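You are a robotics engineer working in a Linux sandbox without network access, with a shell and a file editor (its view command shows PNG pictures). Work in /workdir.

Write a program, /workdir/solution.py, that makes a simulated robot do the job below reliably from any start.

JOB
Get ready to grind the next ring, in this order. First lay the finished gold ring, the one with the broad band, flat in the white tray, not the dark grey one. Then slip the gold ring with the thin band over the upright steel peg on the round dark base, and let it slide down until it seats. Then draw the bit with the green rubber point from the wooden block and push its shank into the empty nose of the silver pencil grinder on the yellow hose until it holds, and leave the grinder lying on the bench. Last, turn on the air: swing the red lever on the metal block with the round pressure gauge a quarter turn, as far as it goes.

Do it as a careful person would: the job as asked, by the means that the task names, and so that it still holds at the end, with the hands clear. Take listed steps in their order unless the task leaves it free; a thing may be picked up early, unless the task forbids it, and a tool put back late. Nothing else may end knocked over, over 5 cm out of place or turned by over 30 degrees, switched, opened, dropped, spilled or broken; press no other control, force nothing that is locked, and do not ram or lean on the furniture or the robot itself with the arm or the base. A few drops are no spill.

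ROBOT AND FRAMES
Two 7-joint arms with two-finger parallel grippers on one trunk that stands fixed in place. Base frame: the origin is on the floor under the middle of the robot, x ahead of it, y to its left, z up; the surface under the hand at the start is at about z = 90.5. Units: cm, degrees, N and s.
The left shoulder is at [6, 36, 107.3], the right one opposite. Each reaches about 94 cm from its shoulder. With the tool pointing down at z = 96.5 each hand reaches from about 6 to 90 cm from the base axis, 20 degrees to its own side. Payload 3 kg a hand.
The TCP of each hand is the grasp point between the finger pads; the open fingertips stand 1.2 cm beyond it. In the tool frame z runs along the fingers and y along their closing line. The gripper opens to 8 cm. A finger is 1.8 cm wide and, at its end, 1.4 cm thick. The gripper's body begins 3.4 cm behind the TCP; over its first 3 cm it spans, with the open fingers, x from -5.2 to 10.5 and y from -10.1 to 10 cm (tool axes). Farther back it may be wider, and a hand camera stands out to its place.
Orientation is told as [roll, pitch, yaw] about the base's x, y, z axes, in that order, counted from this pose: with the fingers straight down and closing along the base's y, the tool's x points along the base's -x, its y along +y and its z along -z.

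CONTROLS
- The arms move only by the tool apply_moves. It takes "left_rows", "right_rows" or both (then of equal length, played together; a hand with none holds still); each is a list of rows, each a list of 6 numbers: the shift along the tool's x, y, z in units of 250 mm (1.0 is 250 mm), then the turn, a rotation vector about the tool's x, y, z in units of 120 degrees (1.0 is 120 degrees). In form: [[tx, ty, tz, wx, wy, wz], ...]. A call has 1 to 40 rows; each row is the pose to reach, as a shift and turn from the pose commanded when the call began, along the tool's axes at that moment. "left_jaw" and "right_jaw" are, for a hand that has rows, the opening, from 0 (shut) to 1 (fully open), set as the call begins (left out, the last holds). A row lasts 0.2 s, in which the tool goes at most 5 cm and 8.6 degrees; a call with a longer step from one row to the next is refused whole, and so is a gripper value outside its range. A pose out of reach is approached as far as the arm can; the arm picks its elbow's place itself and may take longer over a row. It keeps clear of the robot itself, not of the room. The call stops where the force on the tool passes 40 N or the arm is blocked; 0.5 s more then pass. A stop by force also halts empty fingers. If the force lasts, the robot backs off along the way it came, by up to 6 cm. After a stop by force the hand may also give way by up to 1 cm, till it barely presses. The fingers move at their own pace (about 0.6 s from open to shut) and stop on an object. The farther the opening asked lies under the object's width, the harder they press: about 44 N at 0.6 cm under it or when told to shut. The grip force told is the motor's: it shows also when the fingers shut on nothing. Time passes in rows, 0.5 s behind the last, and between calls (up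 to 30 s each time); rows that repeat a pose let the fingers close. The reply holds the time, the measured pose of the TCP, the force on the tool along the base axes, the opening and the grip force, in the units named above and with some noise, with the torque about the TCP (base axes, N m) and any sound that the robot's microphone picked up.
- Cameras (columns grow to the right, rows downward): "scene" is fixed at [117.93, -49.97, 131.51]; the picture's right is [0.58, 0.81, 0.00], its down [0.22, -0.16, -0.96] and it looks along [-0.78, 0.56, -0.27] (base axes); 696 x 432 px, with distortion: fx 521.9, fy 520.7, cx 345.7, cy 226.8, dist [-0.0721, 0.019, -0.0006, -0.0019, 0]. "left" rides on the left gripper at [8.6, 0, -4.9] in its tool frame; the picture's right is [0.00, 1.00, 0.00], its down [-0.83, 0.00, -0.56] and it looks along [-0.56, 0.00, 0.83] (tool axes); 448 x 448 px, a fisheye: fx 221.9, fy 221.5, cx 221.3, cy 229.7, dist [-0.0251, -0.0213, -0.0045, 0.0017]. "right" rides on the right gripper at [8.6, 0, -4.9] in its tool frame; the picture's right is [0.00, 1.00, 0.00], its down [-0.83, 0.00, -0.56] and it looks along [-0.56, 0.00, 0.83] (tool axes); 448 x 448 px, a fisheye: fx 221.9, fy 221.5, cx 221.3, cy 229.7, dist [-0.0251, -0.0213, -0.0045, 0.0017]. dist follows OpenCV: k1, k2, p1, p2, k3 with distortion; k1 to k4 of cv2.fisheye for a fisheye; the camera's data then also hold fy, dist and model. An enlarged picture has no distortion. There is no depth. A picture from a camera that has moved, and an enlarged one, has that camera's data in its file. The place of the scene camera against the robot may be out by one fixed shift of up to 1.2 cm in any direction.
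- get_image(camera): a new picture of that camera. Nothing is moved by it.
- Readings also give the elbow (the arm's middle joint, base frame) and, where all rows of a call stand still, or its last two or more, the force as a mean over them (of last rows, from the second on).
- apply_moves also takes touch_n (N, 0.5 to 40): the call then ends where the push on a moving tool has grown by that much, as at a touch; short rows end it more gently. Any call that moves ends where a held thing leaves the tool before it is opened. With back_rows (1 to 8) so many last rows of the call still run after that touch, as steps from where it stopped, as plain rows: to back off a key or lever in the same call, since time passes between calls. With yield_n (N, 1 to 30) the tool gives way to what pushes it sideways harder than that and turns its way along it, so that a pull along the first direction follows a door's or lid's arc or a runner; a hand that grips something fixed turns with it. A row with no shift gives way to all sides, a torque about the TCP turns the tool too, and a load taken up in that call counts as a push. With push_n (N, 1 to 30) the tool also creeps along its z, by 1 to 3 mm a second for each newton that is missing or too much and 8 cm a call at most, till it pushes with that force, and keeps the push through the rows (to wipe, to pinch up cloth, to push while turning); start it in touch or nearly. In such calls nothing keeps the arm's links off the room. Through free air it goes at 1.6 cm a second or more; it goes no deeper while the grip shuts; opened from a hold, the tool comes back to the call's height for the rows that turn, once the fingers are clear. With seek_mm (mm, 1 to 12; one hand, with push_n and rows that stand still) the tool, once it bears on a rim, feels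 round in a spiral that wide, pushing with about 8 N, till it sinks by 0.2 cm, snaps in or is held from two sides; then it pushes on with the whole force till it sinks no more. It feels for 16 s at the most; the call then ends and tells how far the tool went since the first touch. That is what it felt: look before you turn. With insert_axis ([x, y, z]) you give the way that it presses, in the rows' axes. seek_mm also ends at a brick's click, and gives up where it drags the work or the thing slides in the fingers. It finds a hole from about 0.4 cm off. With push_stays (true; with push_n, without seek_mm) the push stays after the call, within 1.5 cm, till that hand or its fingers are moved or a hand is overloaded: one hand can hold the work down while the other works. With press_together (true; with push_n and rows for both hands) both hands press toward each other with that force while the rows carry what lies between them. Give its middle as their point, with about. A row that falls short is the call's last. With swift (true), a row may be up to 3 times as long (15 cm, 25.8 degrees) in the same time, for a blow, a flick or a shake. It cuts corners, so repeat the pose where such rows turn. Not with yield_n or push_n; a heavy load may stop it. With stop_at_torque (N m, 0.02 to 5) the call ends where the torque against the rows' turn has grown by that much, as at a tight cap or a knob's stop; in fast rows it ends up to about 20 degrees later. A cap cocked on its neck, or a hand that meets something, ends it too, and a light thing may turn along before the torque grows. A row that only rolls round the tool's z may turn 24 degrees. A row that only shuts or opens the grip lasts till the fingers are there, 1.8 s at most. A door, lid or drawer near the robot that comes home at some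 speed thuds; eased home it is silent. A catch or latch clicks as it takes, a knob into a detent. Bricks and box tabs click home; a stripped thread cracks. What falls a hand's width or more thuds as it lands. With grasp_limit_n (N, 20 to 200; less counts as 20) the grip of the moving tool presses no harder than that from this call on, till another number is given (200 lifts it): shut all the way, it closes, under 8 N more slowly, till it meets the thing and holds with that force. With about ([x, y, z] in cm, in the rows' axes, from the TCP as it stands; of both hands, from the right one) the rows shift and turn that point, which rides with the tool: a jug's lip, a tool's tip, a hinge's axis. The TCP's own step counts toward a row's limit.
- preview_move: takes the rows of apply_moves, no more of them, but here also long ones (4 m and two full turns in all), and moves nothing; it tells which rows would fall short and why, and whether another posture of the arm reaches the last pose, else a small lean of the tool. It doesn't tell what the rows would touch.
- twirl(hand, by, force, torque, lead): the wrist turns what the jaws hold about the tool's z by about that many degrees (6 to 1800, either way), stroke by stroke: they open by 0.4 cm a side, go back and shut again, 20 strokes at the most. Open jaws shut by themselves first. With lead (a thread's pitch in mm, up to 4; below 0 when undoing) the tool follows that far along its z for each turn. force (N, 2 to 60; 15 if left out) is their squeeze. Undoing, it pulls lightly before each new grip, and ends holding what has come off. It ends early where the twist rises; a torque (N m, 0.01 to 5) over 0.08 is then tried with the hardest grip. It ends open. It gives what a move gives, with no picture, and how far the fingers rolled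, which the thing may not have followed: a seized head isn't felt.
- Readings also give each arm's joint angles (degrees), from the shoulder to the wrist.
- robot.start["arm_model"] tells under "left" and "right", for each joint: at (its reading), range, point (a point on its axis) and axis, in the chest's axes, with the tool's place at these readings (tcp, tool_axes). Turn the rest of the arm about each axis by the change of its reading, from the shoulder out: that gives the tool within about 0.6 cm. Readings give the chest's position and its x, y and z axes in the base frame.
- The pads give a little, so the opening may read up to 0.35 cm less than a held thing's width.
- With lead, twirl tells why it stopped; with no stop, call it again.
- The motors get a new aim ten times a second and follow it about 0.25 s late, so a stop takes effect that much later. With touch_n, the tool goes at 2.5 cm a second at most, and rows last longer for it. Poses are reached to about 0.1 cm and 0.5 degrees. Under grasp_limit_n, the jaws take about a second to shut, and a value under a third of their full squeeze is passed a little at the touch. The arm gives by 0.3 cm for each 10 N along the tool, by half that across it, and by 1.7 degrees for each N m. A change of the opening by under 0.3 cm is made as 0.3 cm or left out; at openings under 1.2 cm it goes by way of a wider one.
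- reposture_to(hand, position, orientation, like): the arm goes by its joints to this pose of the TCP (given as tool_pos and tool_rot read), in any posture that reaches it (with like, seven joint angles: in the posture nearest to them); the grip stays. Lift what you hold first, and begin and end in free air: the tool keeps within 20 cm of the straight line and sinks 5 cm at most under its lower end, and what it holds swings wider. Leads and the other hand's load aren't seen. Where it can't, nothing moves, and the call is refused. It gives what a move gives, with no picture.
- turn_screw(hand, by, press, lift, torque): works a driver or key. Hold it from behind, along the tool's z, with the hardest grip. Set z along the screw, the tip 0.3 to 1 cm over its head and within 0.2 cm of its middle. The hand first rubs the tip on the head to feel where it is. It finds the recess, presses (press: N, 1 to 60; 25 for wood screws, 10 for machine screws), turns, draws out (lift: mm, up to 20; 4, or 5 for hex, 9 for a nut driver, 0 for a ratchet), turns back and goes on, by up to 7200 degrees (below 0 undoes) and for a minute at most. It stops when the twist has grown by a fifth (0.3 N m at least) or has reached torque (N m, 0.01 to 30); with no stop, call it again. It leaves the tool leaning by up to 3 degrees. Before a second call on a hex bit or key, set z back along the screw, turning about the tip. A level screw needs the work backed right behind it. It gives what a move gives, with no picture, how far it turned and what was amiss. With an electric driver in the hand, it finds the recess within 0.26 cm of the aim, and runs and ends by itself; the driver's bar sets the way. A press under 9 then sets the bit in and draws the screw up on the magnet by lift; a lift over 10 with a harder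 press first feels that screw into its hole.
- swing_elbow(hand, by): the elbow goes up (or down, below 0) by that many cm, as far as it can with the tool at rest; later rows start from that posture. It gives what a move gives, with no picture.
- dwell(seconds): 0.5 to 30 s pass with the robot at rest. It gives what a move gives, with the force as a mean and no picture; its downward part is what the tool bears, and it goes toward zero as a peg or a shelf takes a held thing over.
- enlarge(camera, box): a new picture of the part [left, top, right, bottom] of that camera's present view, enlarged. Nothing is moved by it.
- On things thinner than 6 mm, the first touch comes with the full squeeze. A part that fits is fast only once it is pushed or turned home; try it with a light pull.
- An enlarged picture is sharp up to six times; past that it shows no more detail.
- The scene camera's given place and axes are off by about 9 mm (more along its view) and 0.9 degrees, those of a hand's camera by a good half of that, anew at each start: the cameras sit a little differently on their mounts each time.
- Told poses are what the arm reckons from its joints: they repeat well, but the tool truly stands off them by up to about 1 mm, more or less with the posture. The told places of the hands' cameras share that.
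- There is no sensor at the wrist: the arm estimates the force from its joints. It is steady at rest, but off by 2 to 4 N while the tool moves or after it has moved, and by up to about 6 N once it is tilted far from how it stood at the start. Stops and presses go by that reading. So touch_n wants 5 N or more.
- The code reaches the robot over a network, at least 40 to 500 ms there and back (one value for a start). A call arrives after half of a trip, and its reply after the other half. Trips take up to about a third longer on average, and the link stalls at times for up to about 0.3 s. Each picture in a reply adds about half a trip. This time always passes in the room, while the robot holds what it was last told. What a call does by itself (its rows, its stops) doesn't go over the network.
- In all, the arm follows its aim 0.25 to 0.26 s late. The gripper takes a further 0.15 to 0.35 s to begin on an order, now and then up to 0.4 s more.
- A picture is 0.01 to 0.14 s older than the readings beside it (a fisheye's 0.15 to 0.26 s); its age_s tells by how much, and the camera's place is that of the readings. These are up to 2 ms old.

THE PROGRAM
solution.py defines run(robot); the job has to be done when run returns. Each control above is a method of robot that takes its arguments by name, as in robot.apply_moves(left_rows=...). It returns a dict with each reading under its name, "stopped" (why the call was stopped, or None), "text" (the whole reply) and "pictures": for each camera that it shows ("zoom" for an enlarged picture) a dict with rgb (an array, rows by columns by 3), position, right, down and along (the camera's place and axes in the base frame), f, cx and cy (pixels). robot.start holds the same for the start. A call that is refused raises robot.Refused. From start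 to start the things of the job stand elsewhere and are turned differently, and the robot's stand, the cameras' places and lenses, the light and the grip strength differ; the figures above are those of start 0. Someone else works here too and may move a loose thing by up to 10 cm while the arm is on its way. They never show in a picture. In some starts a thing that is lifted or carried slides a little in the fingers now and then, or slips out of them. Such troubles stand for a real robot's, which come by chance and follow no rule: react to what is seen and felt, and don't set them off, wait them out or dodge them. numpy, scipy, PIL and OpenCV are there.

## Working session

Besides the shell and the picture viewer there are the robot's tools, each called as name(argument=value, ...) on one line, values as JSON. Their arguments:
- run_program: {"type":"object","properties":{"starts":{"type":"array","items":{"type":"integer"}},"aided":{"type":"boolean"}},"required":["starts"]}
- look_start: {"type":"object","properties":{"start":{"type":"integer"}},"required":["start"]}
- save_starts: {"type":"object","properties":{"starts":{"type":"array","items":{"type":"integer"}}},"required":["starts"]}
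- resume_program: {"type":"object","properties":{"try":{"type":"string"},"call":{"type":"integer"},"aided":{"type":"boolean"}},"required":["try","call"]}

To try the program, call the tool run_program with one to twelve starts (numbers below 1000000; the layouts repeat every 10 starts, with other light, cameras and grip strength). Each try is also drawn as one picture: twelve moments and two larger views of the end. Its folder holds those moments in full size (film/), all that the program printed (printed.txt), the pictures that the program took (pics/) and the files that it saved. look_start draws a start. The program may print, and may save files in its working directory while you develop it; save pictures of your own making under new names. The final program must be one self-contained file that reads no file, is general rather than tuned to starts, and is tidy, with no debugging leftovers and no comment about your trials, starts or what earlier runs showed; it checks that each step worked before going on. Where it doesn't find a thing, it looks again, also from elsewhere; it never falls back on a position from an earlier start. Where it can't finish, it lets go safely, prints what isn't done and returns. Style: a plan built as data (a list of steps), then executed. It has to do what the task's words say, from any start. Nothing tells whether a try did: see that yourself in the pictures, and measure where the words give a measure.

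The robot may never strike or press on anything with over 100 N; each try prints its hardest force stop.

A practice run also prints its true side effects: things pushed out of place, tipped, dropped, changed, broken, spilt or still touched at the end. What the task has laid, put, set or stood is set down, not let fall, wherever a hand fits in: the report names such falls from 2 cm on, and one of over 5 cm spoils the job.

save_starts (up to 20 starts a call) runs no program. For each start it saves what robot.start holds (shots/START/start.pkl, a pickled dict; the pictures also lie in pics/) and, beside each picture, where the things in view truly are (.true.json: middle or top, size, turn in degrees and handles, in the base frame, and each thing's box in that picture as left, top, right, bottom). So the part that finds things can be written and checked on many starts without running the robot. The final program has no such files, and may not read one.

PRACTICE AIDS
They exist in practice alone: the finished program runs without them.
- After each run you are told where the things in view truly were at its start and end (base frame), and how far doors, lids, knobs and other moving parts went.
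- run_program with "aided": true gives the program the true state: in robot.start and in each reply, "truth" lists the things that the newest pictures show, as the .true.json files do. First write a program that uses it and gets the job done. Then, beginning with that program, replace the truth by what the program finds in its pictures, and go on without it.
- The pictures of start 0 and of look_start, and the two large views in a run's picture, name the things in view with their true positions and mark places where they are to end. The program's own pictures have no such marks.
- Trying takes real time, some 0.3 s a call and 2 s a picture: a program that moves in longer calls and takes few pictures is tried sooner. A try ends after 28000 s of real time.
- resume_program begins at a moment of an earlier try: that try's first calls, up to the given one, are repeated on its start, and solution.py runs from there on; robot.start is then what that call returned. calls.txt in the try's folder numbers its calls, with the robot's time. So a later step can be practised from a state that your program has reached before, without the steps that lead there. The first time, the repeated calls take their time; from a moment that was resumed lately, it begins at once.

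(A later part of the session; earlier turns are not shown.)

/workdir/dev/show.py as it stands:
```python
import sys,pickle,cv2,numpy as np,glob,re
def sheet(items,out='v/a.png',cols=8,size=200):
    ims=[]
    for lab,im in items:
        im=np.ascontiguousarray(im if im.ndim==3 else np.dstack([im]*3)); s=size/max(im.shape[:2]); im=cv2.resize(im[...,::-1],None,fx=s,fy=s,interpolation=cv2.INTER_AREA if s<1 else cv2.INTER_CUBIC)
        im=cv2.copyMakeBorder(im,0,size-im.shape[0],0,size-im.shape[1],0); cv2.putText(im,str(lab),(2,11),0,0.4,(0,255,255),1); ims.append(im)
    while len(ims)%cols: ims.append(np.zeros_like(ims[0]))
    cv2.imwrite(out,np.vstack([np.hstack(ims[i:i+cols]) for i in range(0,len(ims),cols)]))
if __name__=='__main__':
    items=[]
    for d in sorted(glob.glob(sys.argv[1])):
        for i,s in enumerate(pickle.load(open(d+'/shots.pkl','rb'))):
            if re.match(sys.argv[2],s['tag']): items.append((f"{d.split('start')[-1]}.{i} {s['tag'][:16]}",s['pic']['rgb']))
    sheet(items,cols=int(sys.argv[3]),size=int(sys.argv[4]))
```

run_program(starts=[21,22,23,24,25,26,27,28,29], aided=true)

```text
start 21: the program ran to its end; ended at 208 s after 175 calls; force stops 0; side effects: none; picture: runs/014_start21/film.png
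truly, at the start (base frame, cm): broad cast ring middle [33.7, 30.2, 90.8], turned 93.0 degrees; white ring tray top [41.9, 50.5, 90.8], turned -162.0 degrees; rough ring middle [42.9, 15.4, 90.7], turned -112.0 degrees; steel ring peg top [38.4, 5.8, 94.4], turned -19.0 degrees; pencil air grinder middle [57.5, -0.2, 91.5], turned 80.0 degrees; red air cock middle [64.0, -23.8, 96.7], turned to 0.0 degrees (shut 0.0, open 90.0); wooden ring stick middle [61.8, 36.0, 91.6], turned 94.0 degrees; cotton polishing mop middle [66.0, -40.6, 102.0], turned to 0.0 degrees (shut 0.0, open 360.0); white ring tray middle [41.9, 50.5, 91.3], turned -162.0 degrees; red rouge bar middle [70.0, 29.0, 91.6], turned 100.0 degrees; yellow grinder hose middle [66.2, -11.8, 91.8]; white felt bob middle [76.0, 20.0, 93.5], turned 90.0 degrees; knurled throttle collar middle [55.2, -0.1, 91.4], turned to 0.0 degrees (shut 0.0, open 90.0); yellow polishing cloth middle [70.2, 50.2, 90.6], its own corners [[79.0, 41.8, 90.6], [78.6, 58.5, 90.7], [61.9, 58.3, 90.8], [62.2, 41.7, 90.6]], 100% lying open; blow gun trigger middle [62.2, 8.7, 91.4], turned to -0.0 degrees (shut 0.0, open 14.0); steel ring peg middle [38.4, 5.8, 94.7], turned -19.0 degrees
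truly, at the end (base frame, cm): broad cast ring middle [41.8, 50.4, 91.2], turned 163.0 degrees; white ring tray top [41.9, 50.5, 90.8], turned -163.0 degrees; rough ring middle [38.5, 5.7, 95.4], turned -44.0 degrees; steel ring peg top [38.4, 5.8, 94.4], turned -19.0 degrees; pencil air grinder middle [57.5, -0.2, 91.5], turned 79.0 degrees; red air cock middle [65.8, -22.0, 96.7], turned to 90.0 degrees (shut 0.0, open 90.0); wooden ring stick middle [61.8, 36.0, 91.6], turned 94.0 degrees; red rouge bar middle [70.0, 29.0, 91.6], turned 100.0 degrees; white ring tray middle [41.9, 50.5, 91.3], turned -163.0 degrees; yellow polishing cloth middle [70.2, 50.2, 90.6], its own corners [[79.0, 41.8, 90.6], [78.6, 58.5, 90.7], [61.9, 58.3, 90.8], [62.2, 41.7, 90.6]], 100% lying open; cotton polishing mop middle [66.0, -40.6, 102.0], turned to 0.0 degrees (shut 0.0, open 360.0); white felt bob middle [76.0, 20.0, 93.5], turned 90.0 degrees; blow gun trigger middle [62.2, 8.7, 91.4], turned to -0.0 degrees (shut 0.0, open 14.0); blue blow gun middle [64.6, 11.5, 91.4], turned 90.0 degrees; wooden bit block middle [76.0, 17.0, 91.5], turned 90.0 degrees; yellow grinder hose middle [67.1, -11.4, 91.6]
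truly, parts that move: red air cock turns from 0 (shut) to 90 (open) degrees: 0 at the start, 0 to 90 on the way, 90 at the end; cotton polishing mop turns from 0 (shut) to 360 (open) degrees: 0 at the start, 0 to 0 on the way, 0 at the end; knurled throttle collar turns from 0 (shut) to 90 (open) degrees: 0 at the start, 0 to 0.1 on the way, 0.1 at the end; blow gun trigger turns from 0 (shut) to 14 (open) degrees: -0 at the start, -0 to -0 on the way, -0 at the end; vice jaw slides from 0 (shut) to 80 (open) mm: -0 at the start, -0 to -0 on the way, -0 at the end; vice screw bar turns from 0 (shut) to 200 (open) degrees: -0 at the start, -0 to -0 on the way, -0 at the end; bench scale tare button slides from 0 (shut) to 2 (open) mm: -0 at the start, -0 to -0 on the way, -0 at the end; press ram slides from 0 (shut) to 42 (open) mm: 0 at the start, 0 to 0 on the way, 0 at the end
slid rough ring [0.02  0.029 1.141] [ 0.127 -0.149  1.156] 0
slid bit [ 0.597 -0.112  1.213] [ 0.72  -0.031  1.352] 55
insert 1.39 2.12 snap : it sank and bears again, or is 2.1

start 22: the program ran to its end; ended at 299 s after 196 calls; force stops 1, the hardest at 47 N; side effects: none; picture: runs/014_start22/film.png
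truly, at the start (base frame, cm): broad cast ring middle [57.4, 31.3, 90.8], turned 157.0 degrees; white ring tray top [53.0, 48.7, 90.8], turned -6.0 degrees; rough ring middle [52.5, 29.1, 90.7], turned 154.0 degrees; steel ring peg top [46.7, 4.6, 94.4], turned 23.0 degrees; pencil air grinder middle [67.5, -5.2, 91.5], turned 80.0 degrees; red air cock middle [74.0, -28.8, 96.7], turned to 0.0 degrees (shut 0.0, open 90.0); wooden ring stick middle [71.8, 31.0, 91.6], turned 94.0 degrees; red rouge bar middle [80.0, 24.0, 91.6], turned 100.0 degrees; white ring tray middle [53.0, 48.7, 91.3], turned -6.0 degrees; yellow polishing cloth middle [80.2, 45.2, 90.6], its own corners [[89.0, 36.8, 90.6], [88.6, 53.5, 90.7], [71.9, 53.3, 90.8], [72.2, 36.7, 90.6]], 100% lying open; white felt bob middle [86.0, 15.0, 93.5], turned 90.0 degrees; knurled throttle collar middle [65.2, -5.1, 91.4], turned to 0.0 degrees (shut 0.0, open 90.0); steel ring peg middle [46.7, 4.6, 94.7], turned 23.0 degrees; blow gun trigger middle [72.2, 3.7, 91.4], turned to -0.0 degrees (shut 0.0, open 14.0); green rubber point middle [86.1, 9.1, 93.6], turned 90.0 degrees
truly, at the end (base frame, cm): broad cast ring middle [53.0, 48.6, 91.2], turned 168.0 degrees; white ring tray top [53.0, 48.7, 90.8], turned -6.0 degrees; rough ring middle [46.3, 4.6, 95.3], turned 151.0 degrees; steel ring peg top [46.4, 4.6, 94.4], turned 34.0 degrees; pencil air grinder middle [67.1, -5.1, 91.5], turned 81.0 degrees; red air cock middle [75.8, -27.0, 96.7], turned to 90.0 degrees (shut 0.0, open 90.0); white ring tray middle [53.0, 48.7, 91.3], turned -6.0 degrees; wooden ring stick middle [71.8, 31.0, 91.6], turned 94.0 degrees; steel ring peg middle [46.4, 4.6, 94.7], turned 34.0 degrees; red rouge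 bar middle [80.0, 24.0, 91.6], turned 100.0 degrees; yellow polishing cloth middle [80.2, 45.2, 90.6], its own corners [[89.0, 36.8, 90.6], [88.6, 53.5, 90.7], [71.9, 53.3, 90.8], [72.2, 36.7, 90.6]], 100% lying open; knurled throttle collar middle [64.8, -5.0, 91.4], turned to 0.0 degrees (shut 0.0, open 90.0); vice jaw middle [43.2, -57.0, 97.5], slid to -0.0 (shut 0.0, open 8.0); blow gun trigger middle [72.2, 3.7, 91.4], turned to -0.0 degrees (shut 0.0, open 14.0); cotton polishing mop middle [76.0, -45.6, 102.0], turned to 0.0 degrees (shut 0.0, open 360.0); yellow grinder hose middle [77.0, -16.4, 91.6]
truly, parts that move: red air cock turns from 0 (shut) to 90 (open) degrees: 0 at the start, 0 to 90 on the way, 90 at the end; knurled throttle collar turns from 0 (shut) to 90 (open) degrees: 0 at the start, 0 to 0 on the way, 0 at the end; blow gun trigger turns from 0 (shut) to 14 (open) degrees: -0 at the start, -0 to -0 on the way, -0 at the end; vice jaw slides from 0 (shut) to 80 (open) mm: -0 at the start, -0 to -0 on the way, -0 at the end; vice screw bar turns from 0 (shut) to 200 (open) degrees: -0 at the start, -0 to -0 on the way, -0 at the end; cotton polishing mop turns from 0 (shut) to 360 (open) degrees: 0 at the start, 0 to 0 on the way, 0 at the end; bench scale tare button slides from 0 (shut) to 2 (open) mm: -0 at the start, -0 to -0 on the way, -0 at the end; press ram slides from 0 (shut) to 42 (open) mm: 0 at the start, 0 to 0 on the way, 0 at the end
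lost rough ring None {'name': 'rough ring', 'centre': [46.6, 4.6, 95.3], 'size': [2.1, 1.9, 0.4], 'yaw': 176.0, 'tilt': 2, 'foot_top_z': [95.0, 95.6]}
short left [46.6  4.6 95. ] 0.6
short left [46.6  4.6 95. ] 0.6
short left [ 46.6   4.6 102. ] 0.7
slid rough ring [ 0.125 -0.135  0.294] [ 0.06  -0.054  0.407] 2
peg touch [46.582  4.539 99.289]
slid bit [ 0.633 -0.044  1.225] [ 0.781 -0.007  1.573] 56
insert 1.03 2.59 snap : it sank and bears again, or is 0.4

start 23: the program ran to its end; ended at 218 s after 175 calls; force stops 0; side effects: none; picture: runs/014_start23/film.png
truly, at the start (base frame, cm): broad cast ring middle [43.7, 10.6, 90.8], turned -29.0 degrees; white ring tray top [43.1, 42.1, 90.8], turned 48.0 degrees; rough ring middle [52.9, 9.2, 90.7], turned -98.0 degrees; steel ring peg top [55.0, 22.5, 94.4], turned -154.0 degrees; pencil air grinder middle [62.5, -0.2, 91.5], turned 80.0 degrees; red air cock middle [69.0, -23.7, 96.7], turned to 0.0 degrees (shut 0.0, open 90.0); cotton polishing mop middle [71.0, -40.5, 102.0], turned to 0.0 degrees (shut 0.0, open 360.0); yellow grinder hose middle [71.3, -11.8, 91.8]; steel ring peg middle [55.0, 22.5, 94.7], turned -154.0 degrees; wooden ring stick middle [66.8, 36.0, 91.6], turned 94.0 degrees; knurled throttle collar middle [60.2, -0.1, 91.4], turned to 0.0 degrees (shut 0.0, open 90.0); red rouge bar middle [75.0, 29.0, 91.6], turned 100.0 degrees; white felt bob middle [81.0, 20.0, 93.5], turned 90.0 degrees; blue blow gun hose middle [76.8, 0.2, 91.0]; green rubber point middle [81.1, 14.1, 93.6], turned 90.0 degrees; blow gun trigger middle [67.2, 8.7, 91.4], turned to -0.0 degrees (shut 0.0, open 14.0)
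truly, at the end (base frame, cm): broad cast ring middle [43.0, 42.0, 91.2], turned -19.0 degrees; white ring tray top [43.1, 42.1, 90.8], turned 48.0 degrees; rough ring middle [54.9, 22.6, 95.4], turned 152.0 degrees; steel ring peg top [55.0, 22.5, 94.4], turned -154.0 degrees; pencil air grinder middle [62.3, -0.1, 91.5], turned 80.0 degrees; red air cock middle [70.8, -22.0, 96.7], turned to 90.0 degrees (shut 0.0, open 90.0); steel ring peg middle [55.0, 22.5, 94.7], turned -154.0 degrees; white ring tray middle [43.1, 42.1, 91.3], turned 48.0 degrees; wooden ring stick middle [66.8, 36.0, 91.6], turned 94.0 degrees; red rouge bar middle [75.0, 29.0, 91.6], turned 100.0 degrees; yellow polishing cloth middle [75.2, 50.3, 90.6], its own corners [[84.0, 41.8, 90.6], [83.6, 58.6, 90.7], [66.9, 58.4, 90.8], [67.2, 41.7, 90.6]], 100% lying open; cotton polishing mop middle [71.0, -40.5, 102.0], turned to 0.0 degrees (shut 0.0, open 360.0); blow gun trigger middle [67.2, 8.7, 91.4], turned to -0.0 degrees (shut 0.0, open 14.0); white felt bob middle [81.0, 20.1, 93.5], turned 90.0 degrees; blue blow gun middle [69.6, 11.5, 91.4], turned 90.0 degrees; vice jaw middle [38.2, -52.0, 97.5], slid to -0.0 (shut 0.0, open 8.0)
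truly, parts that move: red air cock turns from 0 (shut) to 90 (open) degrees: 0 at the start, 0 to 90 on the way, 90 at the end; cotton polishing mop turns from 0 (shut) to 360 (open) degrees: 0 at the start, 0 to 0 on the way, 0 at the end; knurled throttle collar turns from 0 (shut) to 90 (open) degrees: 0 at the start, 0 to 0 on the way, 0 at the end; blow gun trigger turns from 0 (shut) to 14 (open) degrees: -0 at the start, -0 to -0 on the way, -0 at the end; vice jaw slides from 0 (shut) to 80 (open) mm: -0 at the start, -0 to -0 on the way, -0 at the end; vice screw bar turns from 0 (shut) to 200 (open) degrees: -0 at the start, -0 to -0 on the way, -0 at the end
slid rough ring [ 0.048 -0.09   0.773] [-0.129 -0.068  0.796] 0
insert 1.31 2.23 snap : it sank and bears again, or is -1.1

start 24: the program ran to its end; ended at 240 s after 175 calls; force stops 0; side effects: none; picture: runs/014_start24/film.png
truly, at the start (base frame, cm): broad cast ring middle [48.1, 15.8, 90.8], turned -10.0 degrees; white ring tray top [51.1, 47.1, 90.8], turned -98.0 degrees; rough ring middle [41.5, 20.6, 90.7], turned -155.0 degrees; steel ring peg top [48.7, -8.0, 94.4], turned 92.0 degrees; pencil air grinder middle [62.5, -10.2, 91.5], turned 80.0 degrees; red air cock middle [69.0, -33.7, 96.7], turned to 0.0 degrees (shut 0.0, open 90.0); yellow grinder hose middle [71.3, -21.8, 91.8]; knurled throttle collar middle [60.2, -10.1, 91.4], turned to 0.0 degrees (shut 0.0, open 90.0); cotton polishing mop middle [71.0, -50.5, 102.0], turned to 0.0 degrees (shut 0.0, open 360.0); wooden ring stick middle [66.8, 26.0, 91.6], turned 94.0 degrees; steel ring peg middle [48.7, -8.0, 94.7], turned 92.0 degrees; red rouge bar middle [75.0, 19.0, 91.6], turned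 100.0 degrees; blue blow gun hose middle [76.8, -9.8, 91.0]; blow gun trigger middle [67.2, -1.3, 91.4], turned to -0.0 degrees (shut 0.0, open 14.0); blue blow gun middle [69.6, 1.5, 91.4], turned 90.0 degrees; white ring tray middle [51.1, 47.1, 91.3], turned -98.0 degrees
truly, at the end (base frame, cm): broad cast ring middle [51.0, 47.1, 91.2], turned 12.0 degrees; white ring tray top [51.1, 47.1, 90.8], turned -98.0 degrees; rough ring middle [48.6, -8.0, 95.4], turned 164.0 degrees; steel ring peg top [48.7, -8.0, 94.4], turned 92.0 degrees; pencil air grinder middle [61.6, -10.1, 91.4], turned 86.0 degrees; red air cock middle [70.8, -32.0, 96.7], turned to 90.0 degrees (shut 0.0, open 90.0); white ring tray middle [51.1, 47.1, 91.3], turned -98.0 degrees; wooden ring stick middle [66.8, 26.0, 91.6], turned 94.0 degrees; steel ring peg middle [48.7, -8.0, 94.7], turned 92.0 degrees; yellow polishing cloth middle [75.2, 40.3, 90.6], its own corners [[84.0, 31.8, 90.6], [83.6, 48.6, 90.7], [66.9, 48.4, 90.8], [67.2, 31.7, 90.6]], 100% lying open; knurled throttle collar middle [59.3, -10.1, 91.4], turned to 0.1 degrees (shut 0.0, open 90.0); red rouge bar middle [75.0, 19.0, 91.6], turned 100.0 degrees; yellow grinder hose middle [71.7, -21.3, 91.6]; green rubber point middle [70.1, -10.5, 91.4], turned 86.0 degrees; blow gun trigger middle [67.2, -1.3, 91.4], turned to -0.0 degrees (shut 0.0, open 14.0); white felt bob middle [81.0, 10.1, 93.5], turned 90.0 degrees
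truly, parts that move: red air cock turns from 0 (shut) to 90 (open) degrees: 0 at the start, 0 to 90 on the way, 90 at the end; knurled throttle collar turns from 0 (shut) to 90 (open) degrees: 0 at the start, 0 to 0.1 on the way, 0.1 at the end; cotton polishing mop turns from 0 (shut) to 360 (open) degrees: 0 at the start, 0 to 0 on the way, 0 at the end; blow gun trigger turns from 0 (shut) to 14 (open) degrees: -0 at the start, -0 to -0 on the way, -0 at the end; vice jaw slides from 0 (shut) to 80 (open) mm: -0 at the start, -0 to -0 on the way, -0 at the end; vice screw bar turns from 0 (shut) to 200 (open) degrees: -0 at the start, -0 to -0 on the way, -0 at the end; bench scale tare button slides from 0 (shut) to 2 (open) mm: -0 at the start, -0 to -0 on the way, -0 at the end; press ram slides from 0 (shut) to 42 (open) mm: 0 at the start, 0 to 0 on the way, 0 at the end
insert 1.46 3.15 snap : it sank and bears again, or is -0.9

start 25: the program ran to its end; ended at 238 s after 175 calls; force stops 0; side effects: none; picture: runs/014_start25/film.png
truly, at the start (base frame, cm): broad cast ring middle [57.8, 10.7, 90.8], turned 71.0 degrees; white ring tray top [47.9, 37.8, 90.8], turned 155.0 degrees; rough ring middle [48.5, 21.5, 90.7], turned 154.0 degrees; steel ring peg top [45.6, 8.4, 94.4], turned 77.0 degrees; pencil air grinder middle [62.5, -5.2, 91.5], turned 80.0 degrees; red air cock middle [69.0, -28.7, 96.7], turned to 0.0 degrees (shut 0.0, open 90.0); yellow grinder hose middle [71.3, -16.8, 91.8]; cotton polishing mop middle [71.0, -45.5, 102.0], turned to 0.0 degrees (shut 0.0, open 360.0); knurled throttle collar middle [60.2, -5.1, 91.4], turned to 0.0 degrees (shut 0.0, open 90.0); blue blow gun hose middle [76.8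, -4.8, 91.0]; blow gun trigger middle [67.2, 3.7, 91.4], turned to -0.0 degrees (shut 0.0, open 14.0); blue blow gun middle [69.6, 6.5, 91.4], turned 90.0 degrees; steel ring peg middle [45.6, 8.4, 94.7], turned 77.0 degrees; white ring tray middle [47.9, 37.8, 91.3], turned 155.0 degrees; wooden ring stick middle [66.8, 31.0, 91.6], turned 94.0 degrees
truly, at the end (base frame, cm): broad cast ring middle [47.8, 38.0, 91.2], turned 22.0 degrees; white ring tray top [47.9, 37.8, 90.8], turned 155.0 degrees; rough ring middle [45.6, 8.4, 95.4], turned 135.0 degrees; steel ring peg top [45.7, 8.3, 94.4], turned 77.0 degrees; pencil air grinder middle [62.6, -5.2, 91.5], turned 80.0 degrees; red air cock middle [70.8, -27.0, 96.7], turned to 90.0 degrees (shut 0.0, open 90.0); white ring tray middle [47.9, 37.8, 91.3], turned 155.0 degrees; wooden ring stick middle [66.8, 31.0, 91.6], turned 94.0 degrees; red rouge bar middle [75.0, 24.0, 91.6], turned 100.0 degrees; steel ring peg middle [45.7, 8.3, 94.7], turned 77.0 degrees; yellow polishing cloth middle [75.2, 45.3, 90.6], its own corners [[84.0, 36.8, 90.6], [83.6, 53.6, 90.7], [66.9, 53.4, 90.8], [67.2, 36.7, 90.6]], 100% lying open; knurled throttle collar middle [60.3, -5.1, 91.4], turned to 0.1 degrees (shut 0.0, open 90.0); cotton polishing mop middle [71.0, -45.5, 102.0], turned to 0.0 degrees (shut 0.0, open 360.0); yellow grinder hose middle [72.2, -16.5, 91.6]; white felt bob middle [81.0, 15.0, 93.5], turned 91.0 degrees; blow gun trigger middle [67.2, 3.7, 91.4], turned to -0.0 degrees (shut 0.0, open 14.0)
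truly, parts that move: red air cock turns from 0 (shut) to 90 (open) degrees: 0 at the start, 0 to 90 on the way, 90 at the end; cotton polishing mop turns from 0 (shut) to 360 (open) degrees: 0 at the start, 0 to 0 on the way, 0 at the end; knurled throttle collar turns from 0 (shut) to 90 (open) degrees: 0 at the start, 0 to 0.1 on the way, 0.1 at the end; blow gun trigger turns from 0 (shut) to 14 (open) degrees: -0 at the start, -0 to -0 on the way, -0 at the end; vice jaw slides from 0 (shut) to 80 (open) mm: -0 at the start, -0 to -0 on the way, -0 at the end; vice screw bar turns from 0 (shut) to 200 (open) degrees: -0 at the start, -0 to -0 on the way, -0 at the end
insert 0.93 1.98 snap : it sank and bears again, or is 1.7

start 26: the program ran to its end; ended at 250 s after 175 calls; force stops 0; side effects: none; picture: runs/014_start26/film.png
truly, at the start (base frame, cm): broad cast ring middle [46.5, 23.2, 90.8], turned 10.0 degrees; white ring tray top [46.1, 33.8, 90.8], turned -8.0 degrees; rough ring middle [45.7, -5.8, 90.7], turned 51.0 degrees; steel ring peg top [44.6, 5.2, 94.4], turned 47.0 degrees; pencil air grinder middle [62.5, -5.2, 91.5], turned 80.0 degrees; red air cock middle [69.0, -28.7, 96.7], turned to 0.0 degrees (shut 0.0, open 90.0); cotton polishing mop middle [71.0, -45.5, 102.0], turned to 0.0 degrees (shut 0.0, open 360.0); yellow grinder hose middle [71.3, -16.8, 91.8]; white ring tray middle [46.1, 33.8, 91.3], turned -8.0 degrees; knurled throttle collar middle [60.2, -5.1, 91.4], turned to 0.0 degrees (shut 0.0, open 90.0); steel ring peg middle [44.6, 5.2, 94.7], turned 47.0 degrees; wooden ring stick middle [66.8, 31.0, 91.6], turned 94.0 degrees; blue blow gun hose middle [76.8, -4.8, 91.0]; blow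 gun trigger middle [67.2, 3.7, 91.4], turned to -0.0 degrees (shut 0.0, open 14.0); red rouge bar middle [75.0, 24.0, 91.6], turned 100.0 degrees; blue blow gun middle [69.6, 6.5, 91.4], turned 90.0 degrees
truly, at the end (base frame, cm): broad cast ring middle [46.1, 34.0, 91.2], turned -2.0 degrees; white ring tray top [46.1, 33.8, 90.8], turned -8.0 degrees; rough ring middle [44.7, 5.2, 95.4], turned -28.0 degrees; steel ring peg top [44.6, 5.2, 94.4], turned 47.0 degrees; pencil air grinder middle [62.6, -5.2, 91.5], turned 79.0 degrees; red air cock middle [70.8, -27.0, 96.7], turned to 90.0 degrees (shut 0.0, open 90.0); white ring tray middle [46.1, 33.8, 91.3], turned -8.0 degrees; wooden ring stick middle [66.8, 31.0, 91.6], turned 94.0 degrees; red rouge bar middle [75.0, 24.0, 91.6], turned 100.0 degrees; yellow polishing cloth middle [75.2, 45.3, 90.6], its own corners [[84.0, 36.8, 90.6], [83.6, 53.6, 90.7], [66.9, 53.4, 90.8], [67.2, 36.7, 90.6]], 100% lying open; steel ring peg middle [44.6, 5.2, 94.7], turned 47.0 degrees; knurled throttle collar middle [60.3, -5.1, 91.4], turned to 0.0 degrees (shut 0.0, open 90.0); cotton polishing mop middle [71.0, -45.5, 102.0], turned to 0.0 degrees (shut 0.0, open 360.0); white felt bob middle [81.0, 15.2, 93.5], turned 91.0 degrees; yellow grinder hose middle [72.1, -16.4, 91.6]; blow gun trigger middle [67.2, 3.7, 91.4], turned to -0.0 degrees (shut 0.0, open 14.0)
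truly, parts that move: red air cock turns from 0 (shut) to 90 (open) degrees: 0 at the start, 0 to 90 on the way, 90 at the end; cotton polishing mop turns from 0 (shut) to 360 (open) degrees: 0 at the start, 0 to 0 on the way, 0 at the end; knurled throttle collar turns from 0 (shut) to 90 (open) degrees: 0 at the start, 0 to 0 on the way, 0 at the end; blow gun trigger turns from 0 (shut) to 14 (open) degrees: -0 at the start, -0 to -0 on the way, -0 at the end; vice jaw slides from 0 (shut) to 80 (open) mm: -0 at the start, -0 to -0 on the way, -0 at the end; vice screw bar turns from 0 (shut) to 200 (open) degrees: -0 at the start, -0 to -0 on the way, -0 at the end
slid rough ring [-0.007  0.081  1.13 ] [0.223 0.193 1.078] 1
insert 0.91 1.95 snap : it sank and bears again, or is -3.0

start 27: the program ran to its end; ended at 229 s after 175 calls; force stops 0; side effects: none; picture: runs/014_start27/film.png
truly, at the start (base frame, cm): broad cast ring middle [35.0, 40.0, 90.8], turned 12.0 degrees; white ring tray top [50.0, 41.6, 90.8], turned -80.0 degrees; rough ring middle [53.2, 6.7, 90.7], turned -176.0 degrees; steel ring peg top [45.9, 25.5, 94.4], turned 102.0 degrees; pencil air grinder middle [57.5, -5.2, 91.5], turned 80.0 degrees; red air cock middle [64.0, -28.8, 96.7], turned to 0.0 degrees (shut 0.0, open 90.0); wooden ring stick middle [61.8, 31.0, 91.6], turned 94.0 degrees; steel ring peg middle [45.9, 25.5, 94.7], turned 102.0 degrees; red rouge bar middle [70.0, 24.0, 91.6], turned 100.0 degrees; white ring tray middle [50.0, 41.6, 91.3], turned -80.0 degrees; yellow grinder hose middle [66.2, -16.8, 91.8]; knurled throttle collar middle [55.2, -5.1, 91.4], turned to 0.0 degrees (shut 0.0, open 90.0); white felt bob middle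 [76.0, 15.0, 93.5], turned 90.0 degrees; yellow polishing cloth middle [70.2, 45.2, 90.6], its own corners [[79.0, 36.8, 90.6], [78.6, 53.5, 90.7], [61.9, 53.3, 90.8], [62.2, 36.7, 90.6]], 100% lying open; cotton polishing mop middle [66.0, -45.6, 102.0], turned to 0.0 degrees (shut 0.0, open 360.0); green rubber point middle [76.1, 9.1, 93.6], turned 90.0 degrees
truly, at the end (base frame, cm): broad cast ring middle [49.9, 41.6, 91.2], turned 12.0 degrees; white ring tray top [50.0, 41.6, 90.8], turned -80.0 degrees; rough ring middle [45.9, 25.6, 95.4], turned 150.0 degrees; steel ring peg top [45.9, 25.5, 94.4], turned 102.0 degrees; pencil air grinder middle [57.4, -5.1, 91.5], turned 79.0 degrees; red air cock middle [65.8, -27.0, 96.7], turned to 90.0 degrees (shut 0.0, open 90.0); steel ring peg middle [45.9, 25.5, 94.7], turned 102.0 degrees; white ring tray middle [50.0, 41.6, 91.3], turned -80.0 degrees; wooden ring stick middle [61.8, 31.0, 91.6], turned 94.0 degrees; red rouge bar middle [70.0, 24.0, 91.6], turned 100.0 degrees; yellow polishing cloth middle [70.2, 45.2, 90.6], its own corners [[79.0, 36.8, 90.6], [78.6, 53.5, 90.7], [61.9, 53.3, 90.8], [62.2, 36.7, 90.6]], 100% lying open; knurled throttle collar middle [55.2, -5.0, 91.4], turned to 0.2 degrees (shut 0.0, open 90.0); white felt bob middle [76.0, 15.1, 93.5], turned 90.0 degrees; yellow grinder hose middle [67.0, -16.4, 91.6]; cotton polishing mop middle [66.0, -45.6, 102.0], turned to 0.0 degrees (shut 0.0, open 360.0); blow gun trigger middle [62.2, 3.7, 91.4], turned to -0.0 degrees (shut 0.0, open 14.0)
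truly, parts that move: red air cock turns from 0 (shut) to 90 (open) degrees: 0 at the start, 0 to 90 on the way, 90 at the end; knurled throttle collar turns from 0 (shut) to 90 (open) degrees: 0 at the start, 0 to 0.2 on the way, 0.2 at the end; cotton polishing mop turns from 0 (shut) to 360 (open) degrees: 0 at the start, 0 to 0 on the way, 0 at the end; vice jaw slides from 0 (shut) to 80 (open) mm: -0 at the start, -0 to -0 on the way, -0 at the end; vice screw bar turns from 0 (shut) to 200 (open) degrees: -0 at the start, -0 to -0 on the way, -0 at the end; blow gun trigger turns from 0 (shut) to 14 (open) degrees: -0 at the start, -0 to -0 on the way, -0 at the end; press ram slides from 0 (shut) to 42 (open) mm: 0 at the start, 0 to 0 on the way, 0 at the end; bench scale tare button slides from 0 (shut) to 2 (open) mm: -0 at the start, -0 to -0 on the way, -0 at the end
slid bit [0.609 0.015 1.123] [0.791 0.005 1.404] 56
insert 1.3 2.15 snap : it sank and bears again, or is -0.4

start 28: the program ran to its end; ended at 272 s after 175 calls; force stops 0; side effects: none; picture: runs/014_start28/film.png
truly, at the start (base frame, cm): broad cast ring middle [46.5, 13.9, 90.8], turned 70.0 degrees; white ring tray top [48.2, 33.0, 90.8], turned -158.0 degrees; rough ring middle [49.8, 2.9, 90.7], turned 125.0 degrees; steel ring peg top [36.9, 1.9, 94.4], turned 91.0 degrees; pencil air grinder middle [57.5, -10.2, 91.5], turned 80.0 degrees; red air cock middle [64.0, -33.7, 96.7], turned to 0.0 degrees (shut 0.0, open 90.0); wooden ring stick middle [61.8, 26.0, 91.6], turned 94.0 degrees; white ring tray middle [48.2, 33.0, 91.3], turned -158.0 degrees; knurled throttle collar middle [55.2, -10.1, 91.4], turned to 0.0 degrees (shut 0.0,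 open 90.0); red rouge bar middle [70.0, 19.0, 91.6], turned 100.0 degrees; steel ring peg middle [36.9, 1.9, 94.7], turned 91.0 degrees; yellow grinder hose middle [66.3, -21.8, 91.8]; white felt bob middle [76.0, 10.0, 93.5], turned 90.0 degrees; blow gun trigger middle [62.2, -1.3, 91.4], turned to -0.0 degrees (shut 0.0, open 14.0); blue blow gun middle [64.6, 1.5, 91.4], turned 90.0 degrees; yellow polishing cloth middle [70.2, 40.3, 90.6], its own corners [[79.0, 31.8, 90.6], [78.6, 48.6, 90.7], [61.9, 48.4, 90.8], [62.2, 31.7, 90.6]], 100% lying open
truly, at the end (base frame, cm): broad cast ring middle [48.2, 33.0, 91.2], turned 20.0 degrees; white ring tray top [48.2, 33.0, 90.8], turned -158.0 degrees; rough ring middle [36.8, 2.0, 95.4], turned 135.0 degrees; steel ring peg top [36.9, 1.9, 94.4], turned 91.0 degrees; pencil air grinder middle [57.6, -10.1, 91.5], turned 80.0 degrees; red air cock middle [65.8, -32.0, 96.7], turned to 90.0 degrees (shut 0.0, open 90.0); white ring tray middle [48.2, 33.0, 91.3], turned -158.0 degrees; wooden ring stick middle [61.8, 26.0, 91.6], turned 94.0 degrees; yellow polishing cloth middle [70.2, 40.3, 90.6], its own corners [[79.0, 31.8, 90.6], [78.6, 48.6, 90.7], [61.9, 48.4, 90.8], [62.2, 31.7, 90.6]], 100% lying open; red rouge bar middle [70.0, 19.0, 91.6], turned 100.0 degrees; knurled throttle collar middle [55.3, -10.0, 91.4], turned to 0.2 degrees (shut 0.0, open 90.0); yellow grinder hose middle [67.1, -21.4, 91.6]; green rubber point middle [66.0, -10.5, 91.7], turned 82.0 degrees; steel ring peg middle [36.9, 1.9, 94.7], turned 91.0 degrees; white felt bob middle [76.0, 10.1, 93.5], turned 90.0 degrees; press ram middle [83.0, 56.0, 104.2], slid to 0.0 (shut 0.0, open 4.2)
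truly, parts that move: red air cock turns from 0 (shut) to 90 (open) degrees: 0 at the start, 0 to 90 on the way, 90 at the end; knurled throttle collar turns from 0 (shut) to 90 (open) degrees: 0 at the start, 0 to 0.2 on the way, 0.2 at the end; blow gun trigger turns from 0 (shut) to 14 (open) degrees: -0 at the start, -0 to -0 on the way, -0 at the end; cotton polishing mop turns from 0 (shut) to 360 (open) degrees: 0 at the start, 0 to 0 on the way, 0 at the end; vice jaw slides from 0 (shut) to 80 (open) mm: -0 at the start, -0 to -0 on the way, -0 at the end; vice screw bar turns from 0 (shut) to 200 (open) degrees: -0 at the start, -0 to -0 on the way, -0 at the end; bench scale tare button slides from 0 (shut) to 2 (open) mm: -0 at the start, -0 to -0 on the way, -0 at the end; press ram slides from 0 (shut) to 42 (open) mm: 0 at the start, 0 to 0 on the way, 0 at the end
slid broad cast ring [-0.059 -0.109  1.038] [-0.069  0.041  0.941] 0
insert 1.39 2.09 snap : it sank and bears again, or is 2.3

start 29: the program ran to its end; ended at 196 s after 175 calls; force stops 0; side effects: none; picture: runs/014_start29/film.png
truly, at the start (base frame, cm): broad cast ring middle [40.3, 40.5, 90.8], turned -16.0 degrees; white ring tray top [52.6, 49.6, 90.8], turned -89.0 degrees; rough ring middle [46.4, 24.3, 90.7], turned -56.0 degrees; steel ring peg top [44.0, 5.9, 94.4], turned 83.0 degrees; pencil air grinder middle [57.5, -5.2, 91.5], turned 80.0 degrees; red air cock middle [64.0, -28.7, 96.7], turned to 0.0 degrees (shut 0.0, open 90.0); wooden ring stick middle [61.8, 31.0, 91.6], turned 94.0 degrees; steel ring peg middle [44.0, 5.9, 94.7], turned 83.0 degrees; knurled throttle collar middle [55.2, -5.1, 91.4], turned to 0.0 degrees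 (shut 0.0, open 90.0); red rouge bar middle [70.0, 24.0, 91.6], turned 100.0 degrees; blow gun trigger middle [62.2, 3.7, 91.4], turned to -0.0 degrees (shut 0.0, open 14.0); yellow grinder hose middle [66.3, -16.8, 91.8]; blue blow gun middle [64.6, 6.5, 91.4], turned 90.0 degrees; white felt bob middle [76.0, 15.0, 93.5], turned 90.0 degrees; white ring tray middle [52.6, 49.6, 91.3], turned -89.0 degrees; green rubber point middle [76.1, 9.1, 93.6], turned 90.0 degrees
truly, at the end (base frame, cm): broad cast ring middle [52.6, 49.5, 91.2], turned -15.0 degrees; white ring tray top [52.6, 49.6, 90.8], turned -89.0 degrees; rough ring middle [44.0, 5.8, 95.4], turned -45.0 degrees; steel ring peg top [43.9, 5.9, 94.4], turned 83.0 degrees; pencil air grinder middle [57.6, -5.1, 91.5], turned 80.0 degrees; red air cock middle [65.8, -27.0, 96.7], turned to 90.0 degrees (shut 0.0, open 90.0); wooden ring stick middle [61.8, 31.0, 91.6], turned 94.0 degrees; white ring tray middle [52.6, 49.6, 91.3], turned -89.0 degrees; red rouge bar middle [70.0, 24.0, 91.6], turned 100.0 degrees; yellow polishing cloth middle [70.2, 45.3, 90.6], its own corners [[79.0, 36.8, 90.6], [78.6, 53.6, 90.7], [61.9, 53.4, 90.8], [62.2, 36.7, 90.6]], 100% lying open; knurled throttle collar middle [55.3, -5.0, 91.4], turned to 0.0 degrees (shut 0.0, open 90.0); white felt bob middle [76.1, 15.2, 93.5], turned 91.0 degrees; steel ring peg middle [43.9, 5.9, 94.7], turned 83.0 degrees; cotton polishing mop middle [66.0, -45.5, 102.0], turned to 0.0 degrees (shut 0.0, open 360.0); yellow grinder hose middle [67.1, -16.4, 91.6]; blow gun trigger middle [62.2, 3.7, 91.4], turned to -0.0 degrees (shut 0.0, open 14.0)
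truly, parts that move: red air cock turns from 0 (shut) to 90 (open) degrees: 0 at the start, 0 to 90 on the way, 90 at the end; knurled throttle collar turns from 0 (shut) to 90 (open) degrees: 0 at the start, 0 to 0 on the way, 0 at the end; blow gun trigger turns from 0 (shut) to 14 (open) degrees: -0 at the start, -0 to -0 on the way, -0 at the end; cotton polishing mop turns from 0 (shut) to 360 (open) degrees: 0 at the start, 0 to 0 on the way, 0 at the end; vice jaw slides from 0 (shut) to 80 (open) mm: -0 at the start, -0 to -0 on the way, -0 at the end; vice screw bar turns from 0 (shut) to 200 (open) degrees: -0 at the start, -0 to -0 on the way, -0 at the end; press ram slides from 0 (shut) to 42 (open) mm: 0 at the start, 0 to 0 on the way, 0 at the end; bench scale tare button slides from 0 (shut) to 2 (open) mm: -0 at the start, -0 to -0 on the way, -0 at the end
insert 1.46 2.14 snap : it sank and bears again, or is -1.8
```

```bash
cd /workdir; sed -n 50,76p runs/014_start22/dbg.txt | grep -v -E 'enlarge|get_image' | cut -c1-170; echo; sed -n 50,66p runs/014_start23/dbg.txt | grep -v -E 'enlarge|get_image'| cut -c1-170; echo; grep -A8 -B6 seek_mm runs/014_start24/dbg.txt | grep -v -E 'enlarge|get_image'| cut -c1-270; python3 dev/show.py 'runs/01[34]*' 'ring_hand|lost' 10 170
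```

```text
52 apply_moves {'left_rows': 3} [52.45, 28.99, 102.04] [-0.1, -0.3, -10.2] F[-0.7, -0.2, -0.2] w3.46 g0.1   t 75.8
53 apply_moves {'left_rows': 3} [52.43, 28.95, 94.94] [-0.1, -0.2, -10.2] F[-1.2, -0.2, 0.1] w3.46 g0.0   t 77.3
55 apply_moves {'left_rows': 3} [52.47, 29.04, 92.62] [-0.1, -0.2, -10.1] F[-0.3, -1.1, 1.2] w3.46 g0.0   t 79.5
56 apply_moves {'touch_n': 5, 'left_rows': 7} [52.4, 28.98, 91.73] [-0.1, -0.2, -10.1] F[-0.8, -1.0, 0.4] w3.46 g0.1 stopped in row 6 (left hand): the force on the tool c
57 apply_moves {'left_rows': 2} [52.4, 28.97, 91.84] [-0.1, -0.3, -10.1] F[-1.3, 0.0, -0.1] w3.46 g0.0   t 82.9
58 apply_moves {'left_rows': 3, 'left_jaw': 0.0} [52.4, 28.97, 91.84] [-0.1, -0.3, -10.1] F[-1.4, 0.0, -0.2] w1.97 g25.2   t 84.8
59 apply_moves {'left_rows': 5} [52.46, 29.03, 94.96] [-0.1, -0.3, -10.1] F[-0.9, -0.9, -0.5] w1.97 g25.3   t 86.7
61 apply_moves {'left_rows': 5} [52.43, 29.02, 102.0] [-0.1, -0.3, -10.1] F[-0.9, -1.1, -0.4] w1.97 g24.7   t 89.2
62 apply_moves {'left_rows': 12} [46.69, 4.44, 102.04] [0.2, 0.1, 39.6] F[0.0, -0.6, -0.7] w1.87 g25.2   t 92.5
65 apply_moves {'left_rows': 11} [46.68, 4.54, 101.95] [0.3, 0.0, -17.8] F[-1.0, -0.9, 0.0] w0.0 g19.4 stopped in row 9 (left hand): the held thing left the tool; the com
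69 apply_moves {'left_rows': 2} [46.68, 4.54, 101.96] [0.3, 0.0, -17.8] F[-1.2, -0.8, 0.1] w0.0 g19.3   t 99.1
70 apply_moves {'left_rows': 4, 'left_jaw': 0.425} [46.59, 4.47, 102.03] [0.4, -0.1, -0.1] F[-0.8, -0.9, -0.6] w3.41 g0.2   t 100.8
73 apply_moves {'left_rows': 2} [46.52, 4.53, 102.04] [-0.3, 0.1, -0.2] F[-0.9, -1.0, -0.3] w3.41 g0.1   t 103.3
74 apply_moves {'left_rows': 3} [46.68, 4.48, 95.58] [-0.5, -0.2, -0.1] F[-1.3, 1.8, 12.2] w3.41 g0.0   t 104.8
76 apply_moves {'left_rows': 3} [46.78, 4.42, 95.58] [-0.9, -1.1, -0.1] F[0.2, -0.8, 2.7] w3.41 g0.0 stopped in row 3 (left hand): the force on the tool passed its limit 

52 apply_moves {'left_rows': 11} [53.27, 9.11, 102.25] [0.1, -0.1, 70.0] F[0.7, 0.1, 0.5] w3.48 g0.0   t 64.4
53 apply_moves {'left_rows': 3} [53.36, 9.13, 95.23] [-0.3, -0.2, 70.0] F[-1.2, -0.7, 0.6] w3.48 g0.0   t 65.7
55 apply_moves {'left_rows': 3} [53.03, 9.45, 92.85] [-0.3, -0.2, 70.0] F[-0.7, -0.8, 0.0] w3.48 g0.0   t 67.1
56 apply_moves {'touch_n': 5, 'left_rows': 7} [53.0, 9.46, 91.7] [-0.3, -0.2, 70.0] F[-1.0, 0.3, 2.0] w3.48 g0.8   t 69.2
57 apply_moves {'left_rows': 2} [53.08, 9.5, 91.7] [-0.3, -0.2, 70.0] F[-1.5, -0.8, 0.3] w3.48 g0.1   t 70.3
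58 apply_moves {'left_rows': 3, 'left_jaw': 0.0} [53.08, 9.5, 91.7] [-0.3, -0.2, 70.0] F[-1.0, 0.0, -0.1] w1.92 g29.1   t 71.9
59 apply_moves {'left_rows': 5} [52.95, 9.51, 95.33] [-0.3, -0.2, 70.0] F[-1.3, 0.5, -0.2] w1.92 g29.3   t 73.5
61 apply_moves {'left_rows': 5} [53.01, 9.45, 102.26] [-0.3, -0.2, 70.1] F[0.0, -1.0, -0.2] w1.92 g29.0   t 75.4
62 apply_moves {'left_rows': 7} [55.16, 22.69, 102.28] [0.3, 0.1, 40.1] F[-0.4, -0.9, -0.1] w1.92 g28.4   t 77.5
65 apply_moves {'left_rows': 11} [55.38, 22.64, 102.25] [0.0, -0.1, -30.1] F[-0.5, 0.3, 0.2] w1.92 g28.7   t 80.8

140 apply_moves {'left_rows': 2} [61.28, 1.24, 108.07] [-58.1, -12.0, 18.7] F[2.2, -2.1, 0.5] w0.58 g26.1   t 176.9
141 apply_moves {'left_rows': 2} [61.24, 1.34, 108.19] [-58.1, -12.0, 18.7] F[1.5, -1.4, 0.4] w0.58 g25.6   t 178.0
143 apply_moves {'touch_n': 6, 'left_rows': 17} [61.31, 0.01, 107.29] [-58.1, -12.0, 18.7] F[1.4, -1.4, 4.2] w0.58 g26.0 stopped in row 17 (left hand): the force on the tool changed by as much as was asked; the commanded pose now lies on the row's line, as far along as 
145 apply_moves {'push_n': 20, 'seek_mm': 3, 'insert_axis': [0.3749921303346342, 0.0034845704348661706, 0.9270214452513902], 'left_rows': 3} [61.52, -2.06, 105.84] [-58.0, -11.9, 18.7] F[2.5, -2.0, 1.3] w0.58 g25.7 stopped in row 3 (left hand): it sank and bears again, 
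147 apply_moves {'left_rows': 2} [61.51, -2.04, 105.88] [-58.0, -11.9, 18.7] F[1.8, -2.3, 1.0] w0.58 g26.1   t 190.8
148 apply_moves {'left_rows': 3, 'left_jaw': 0.225} [61.51, -2.04, 105.87] [-58.0, -11.9, 18.7] F[1.9, -2.3, 1.7] w1.78 g0.0   t 192.4
149 apply_moves {'left_rows': 5} [61.52, 0.87, 107.84] [-58.0, -11.9, 18.7] F[1.1, -2.1, 2.8] w1.78 g0.1   t 194.1
151 apply_moves {'left_rows': 3} [61.49, 5.88, 111.19] [-58.0, -11.9, 18.7] F[1.6, -2.7, 0.9] w1.78 g0.1   t 195.8
152 apply_moves {'left_rows': 9} [51.91, 33.96, 112.01] [0.2, -0.1, 0.1] F[0.2, 0.2, -0.8] w1.78 g0.0   t 198.4
153 apply_moves {'right_rows': 21} [63.44, -10.3, 96.79] [-0.1, -2.1, -2.0] F[-1.1, -0.2, 0.3] w1.49 g26.0   t 203.3
```

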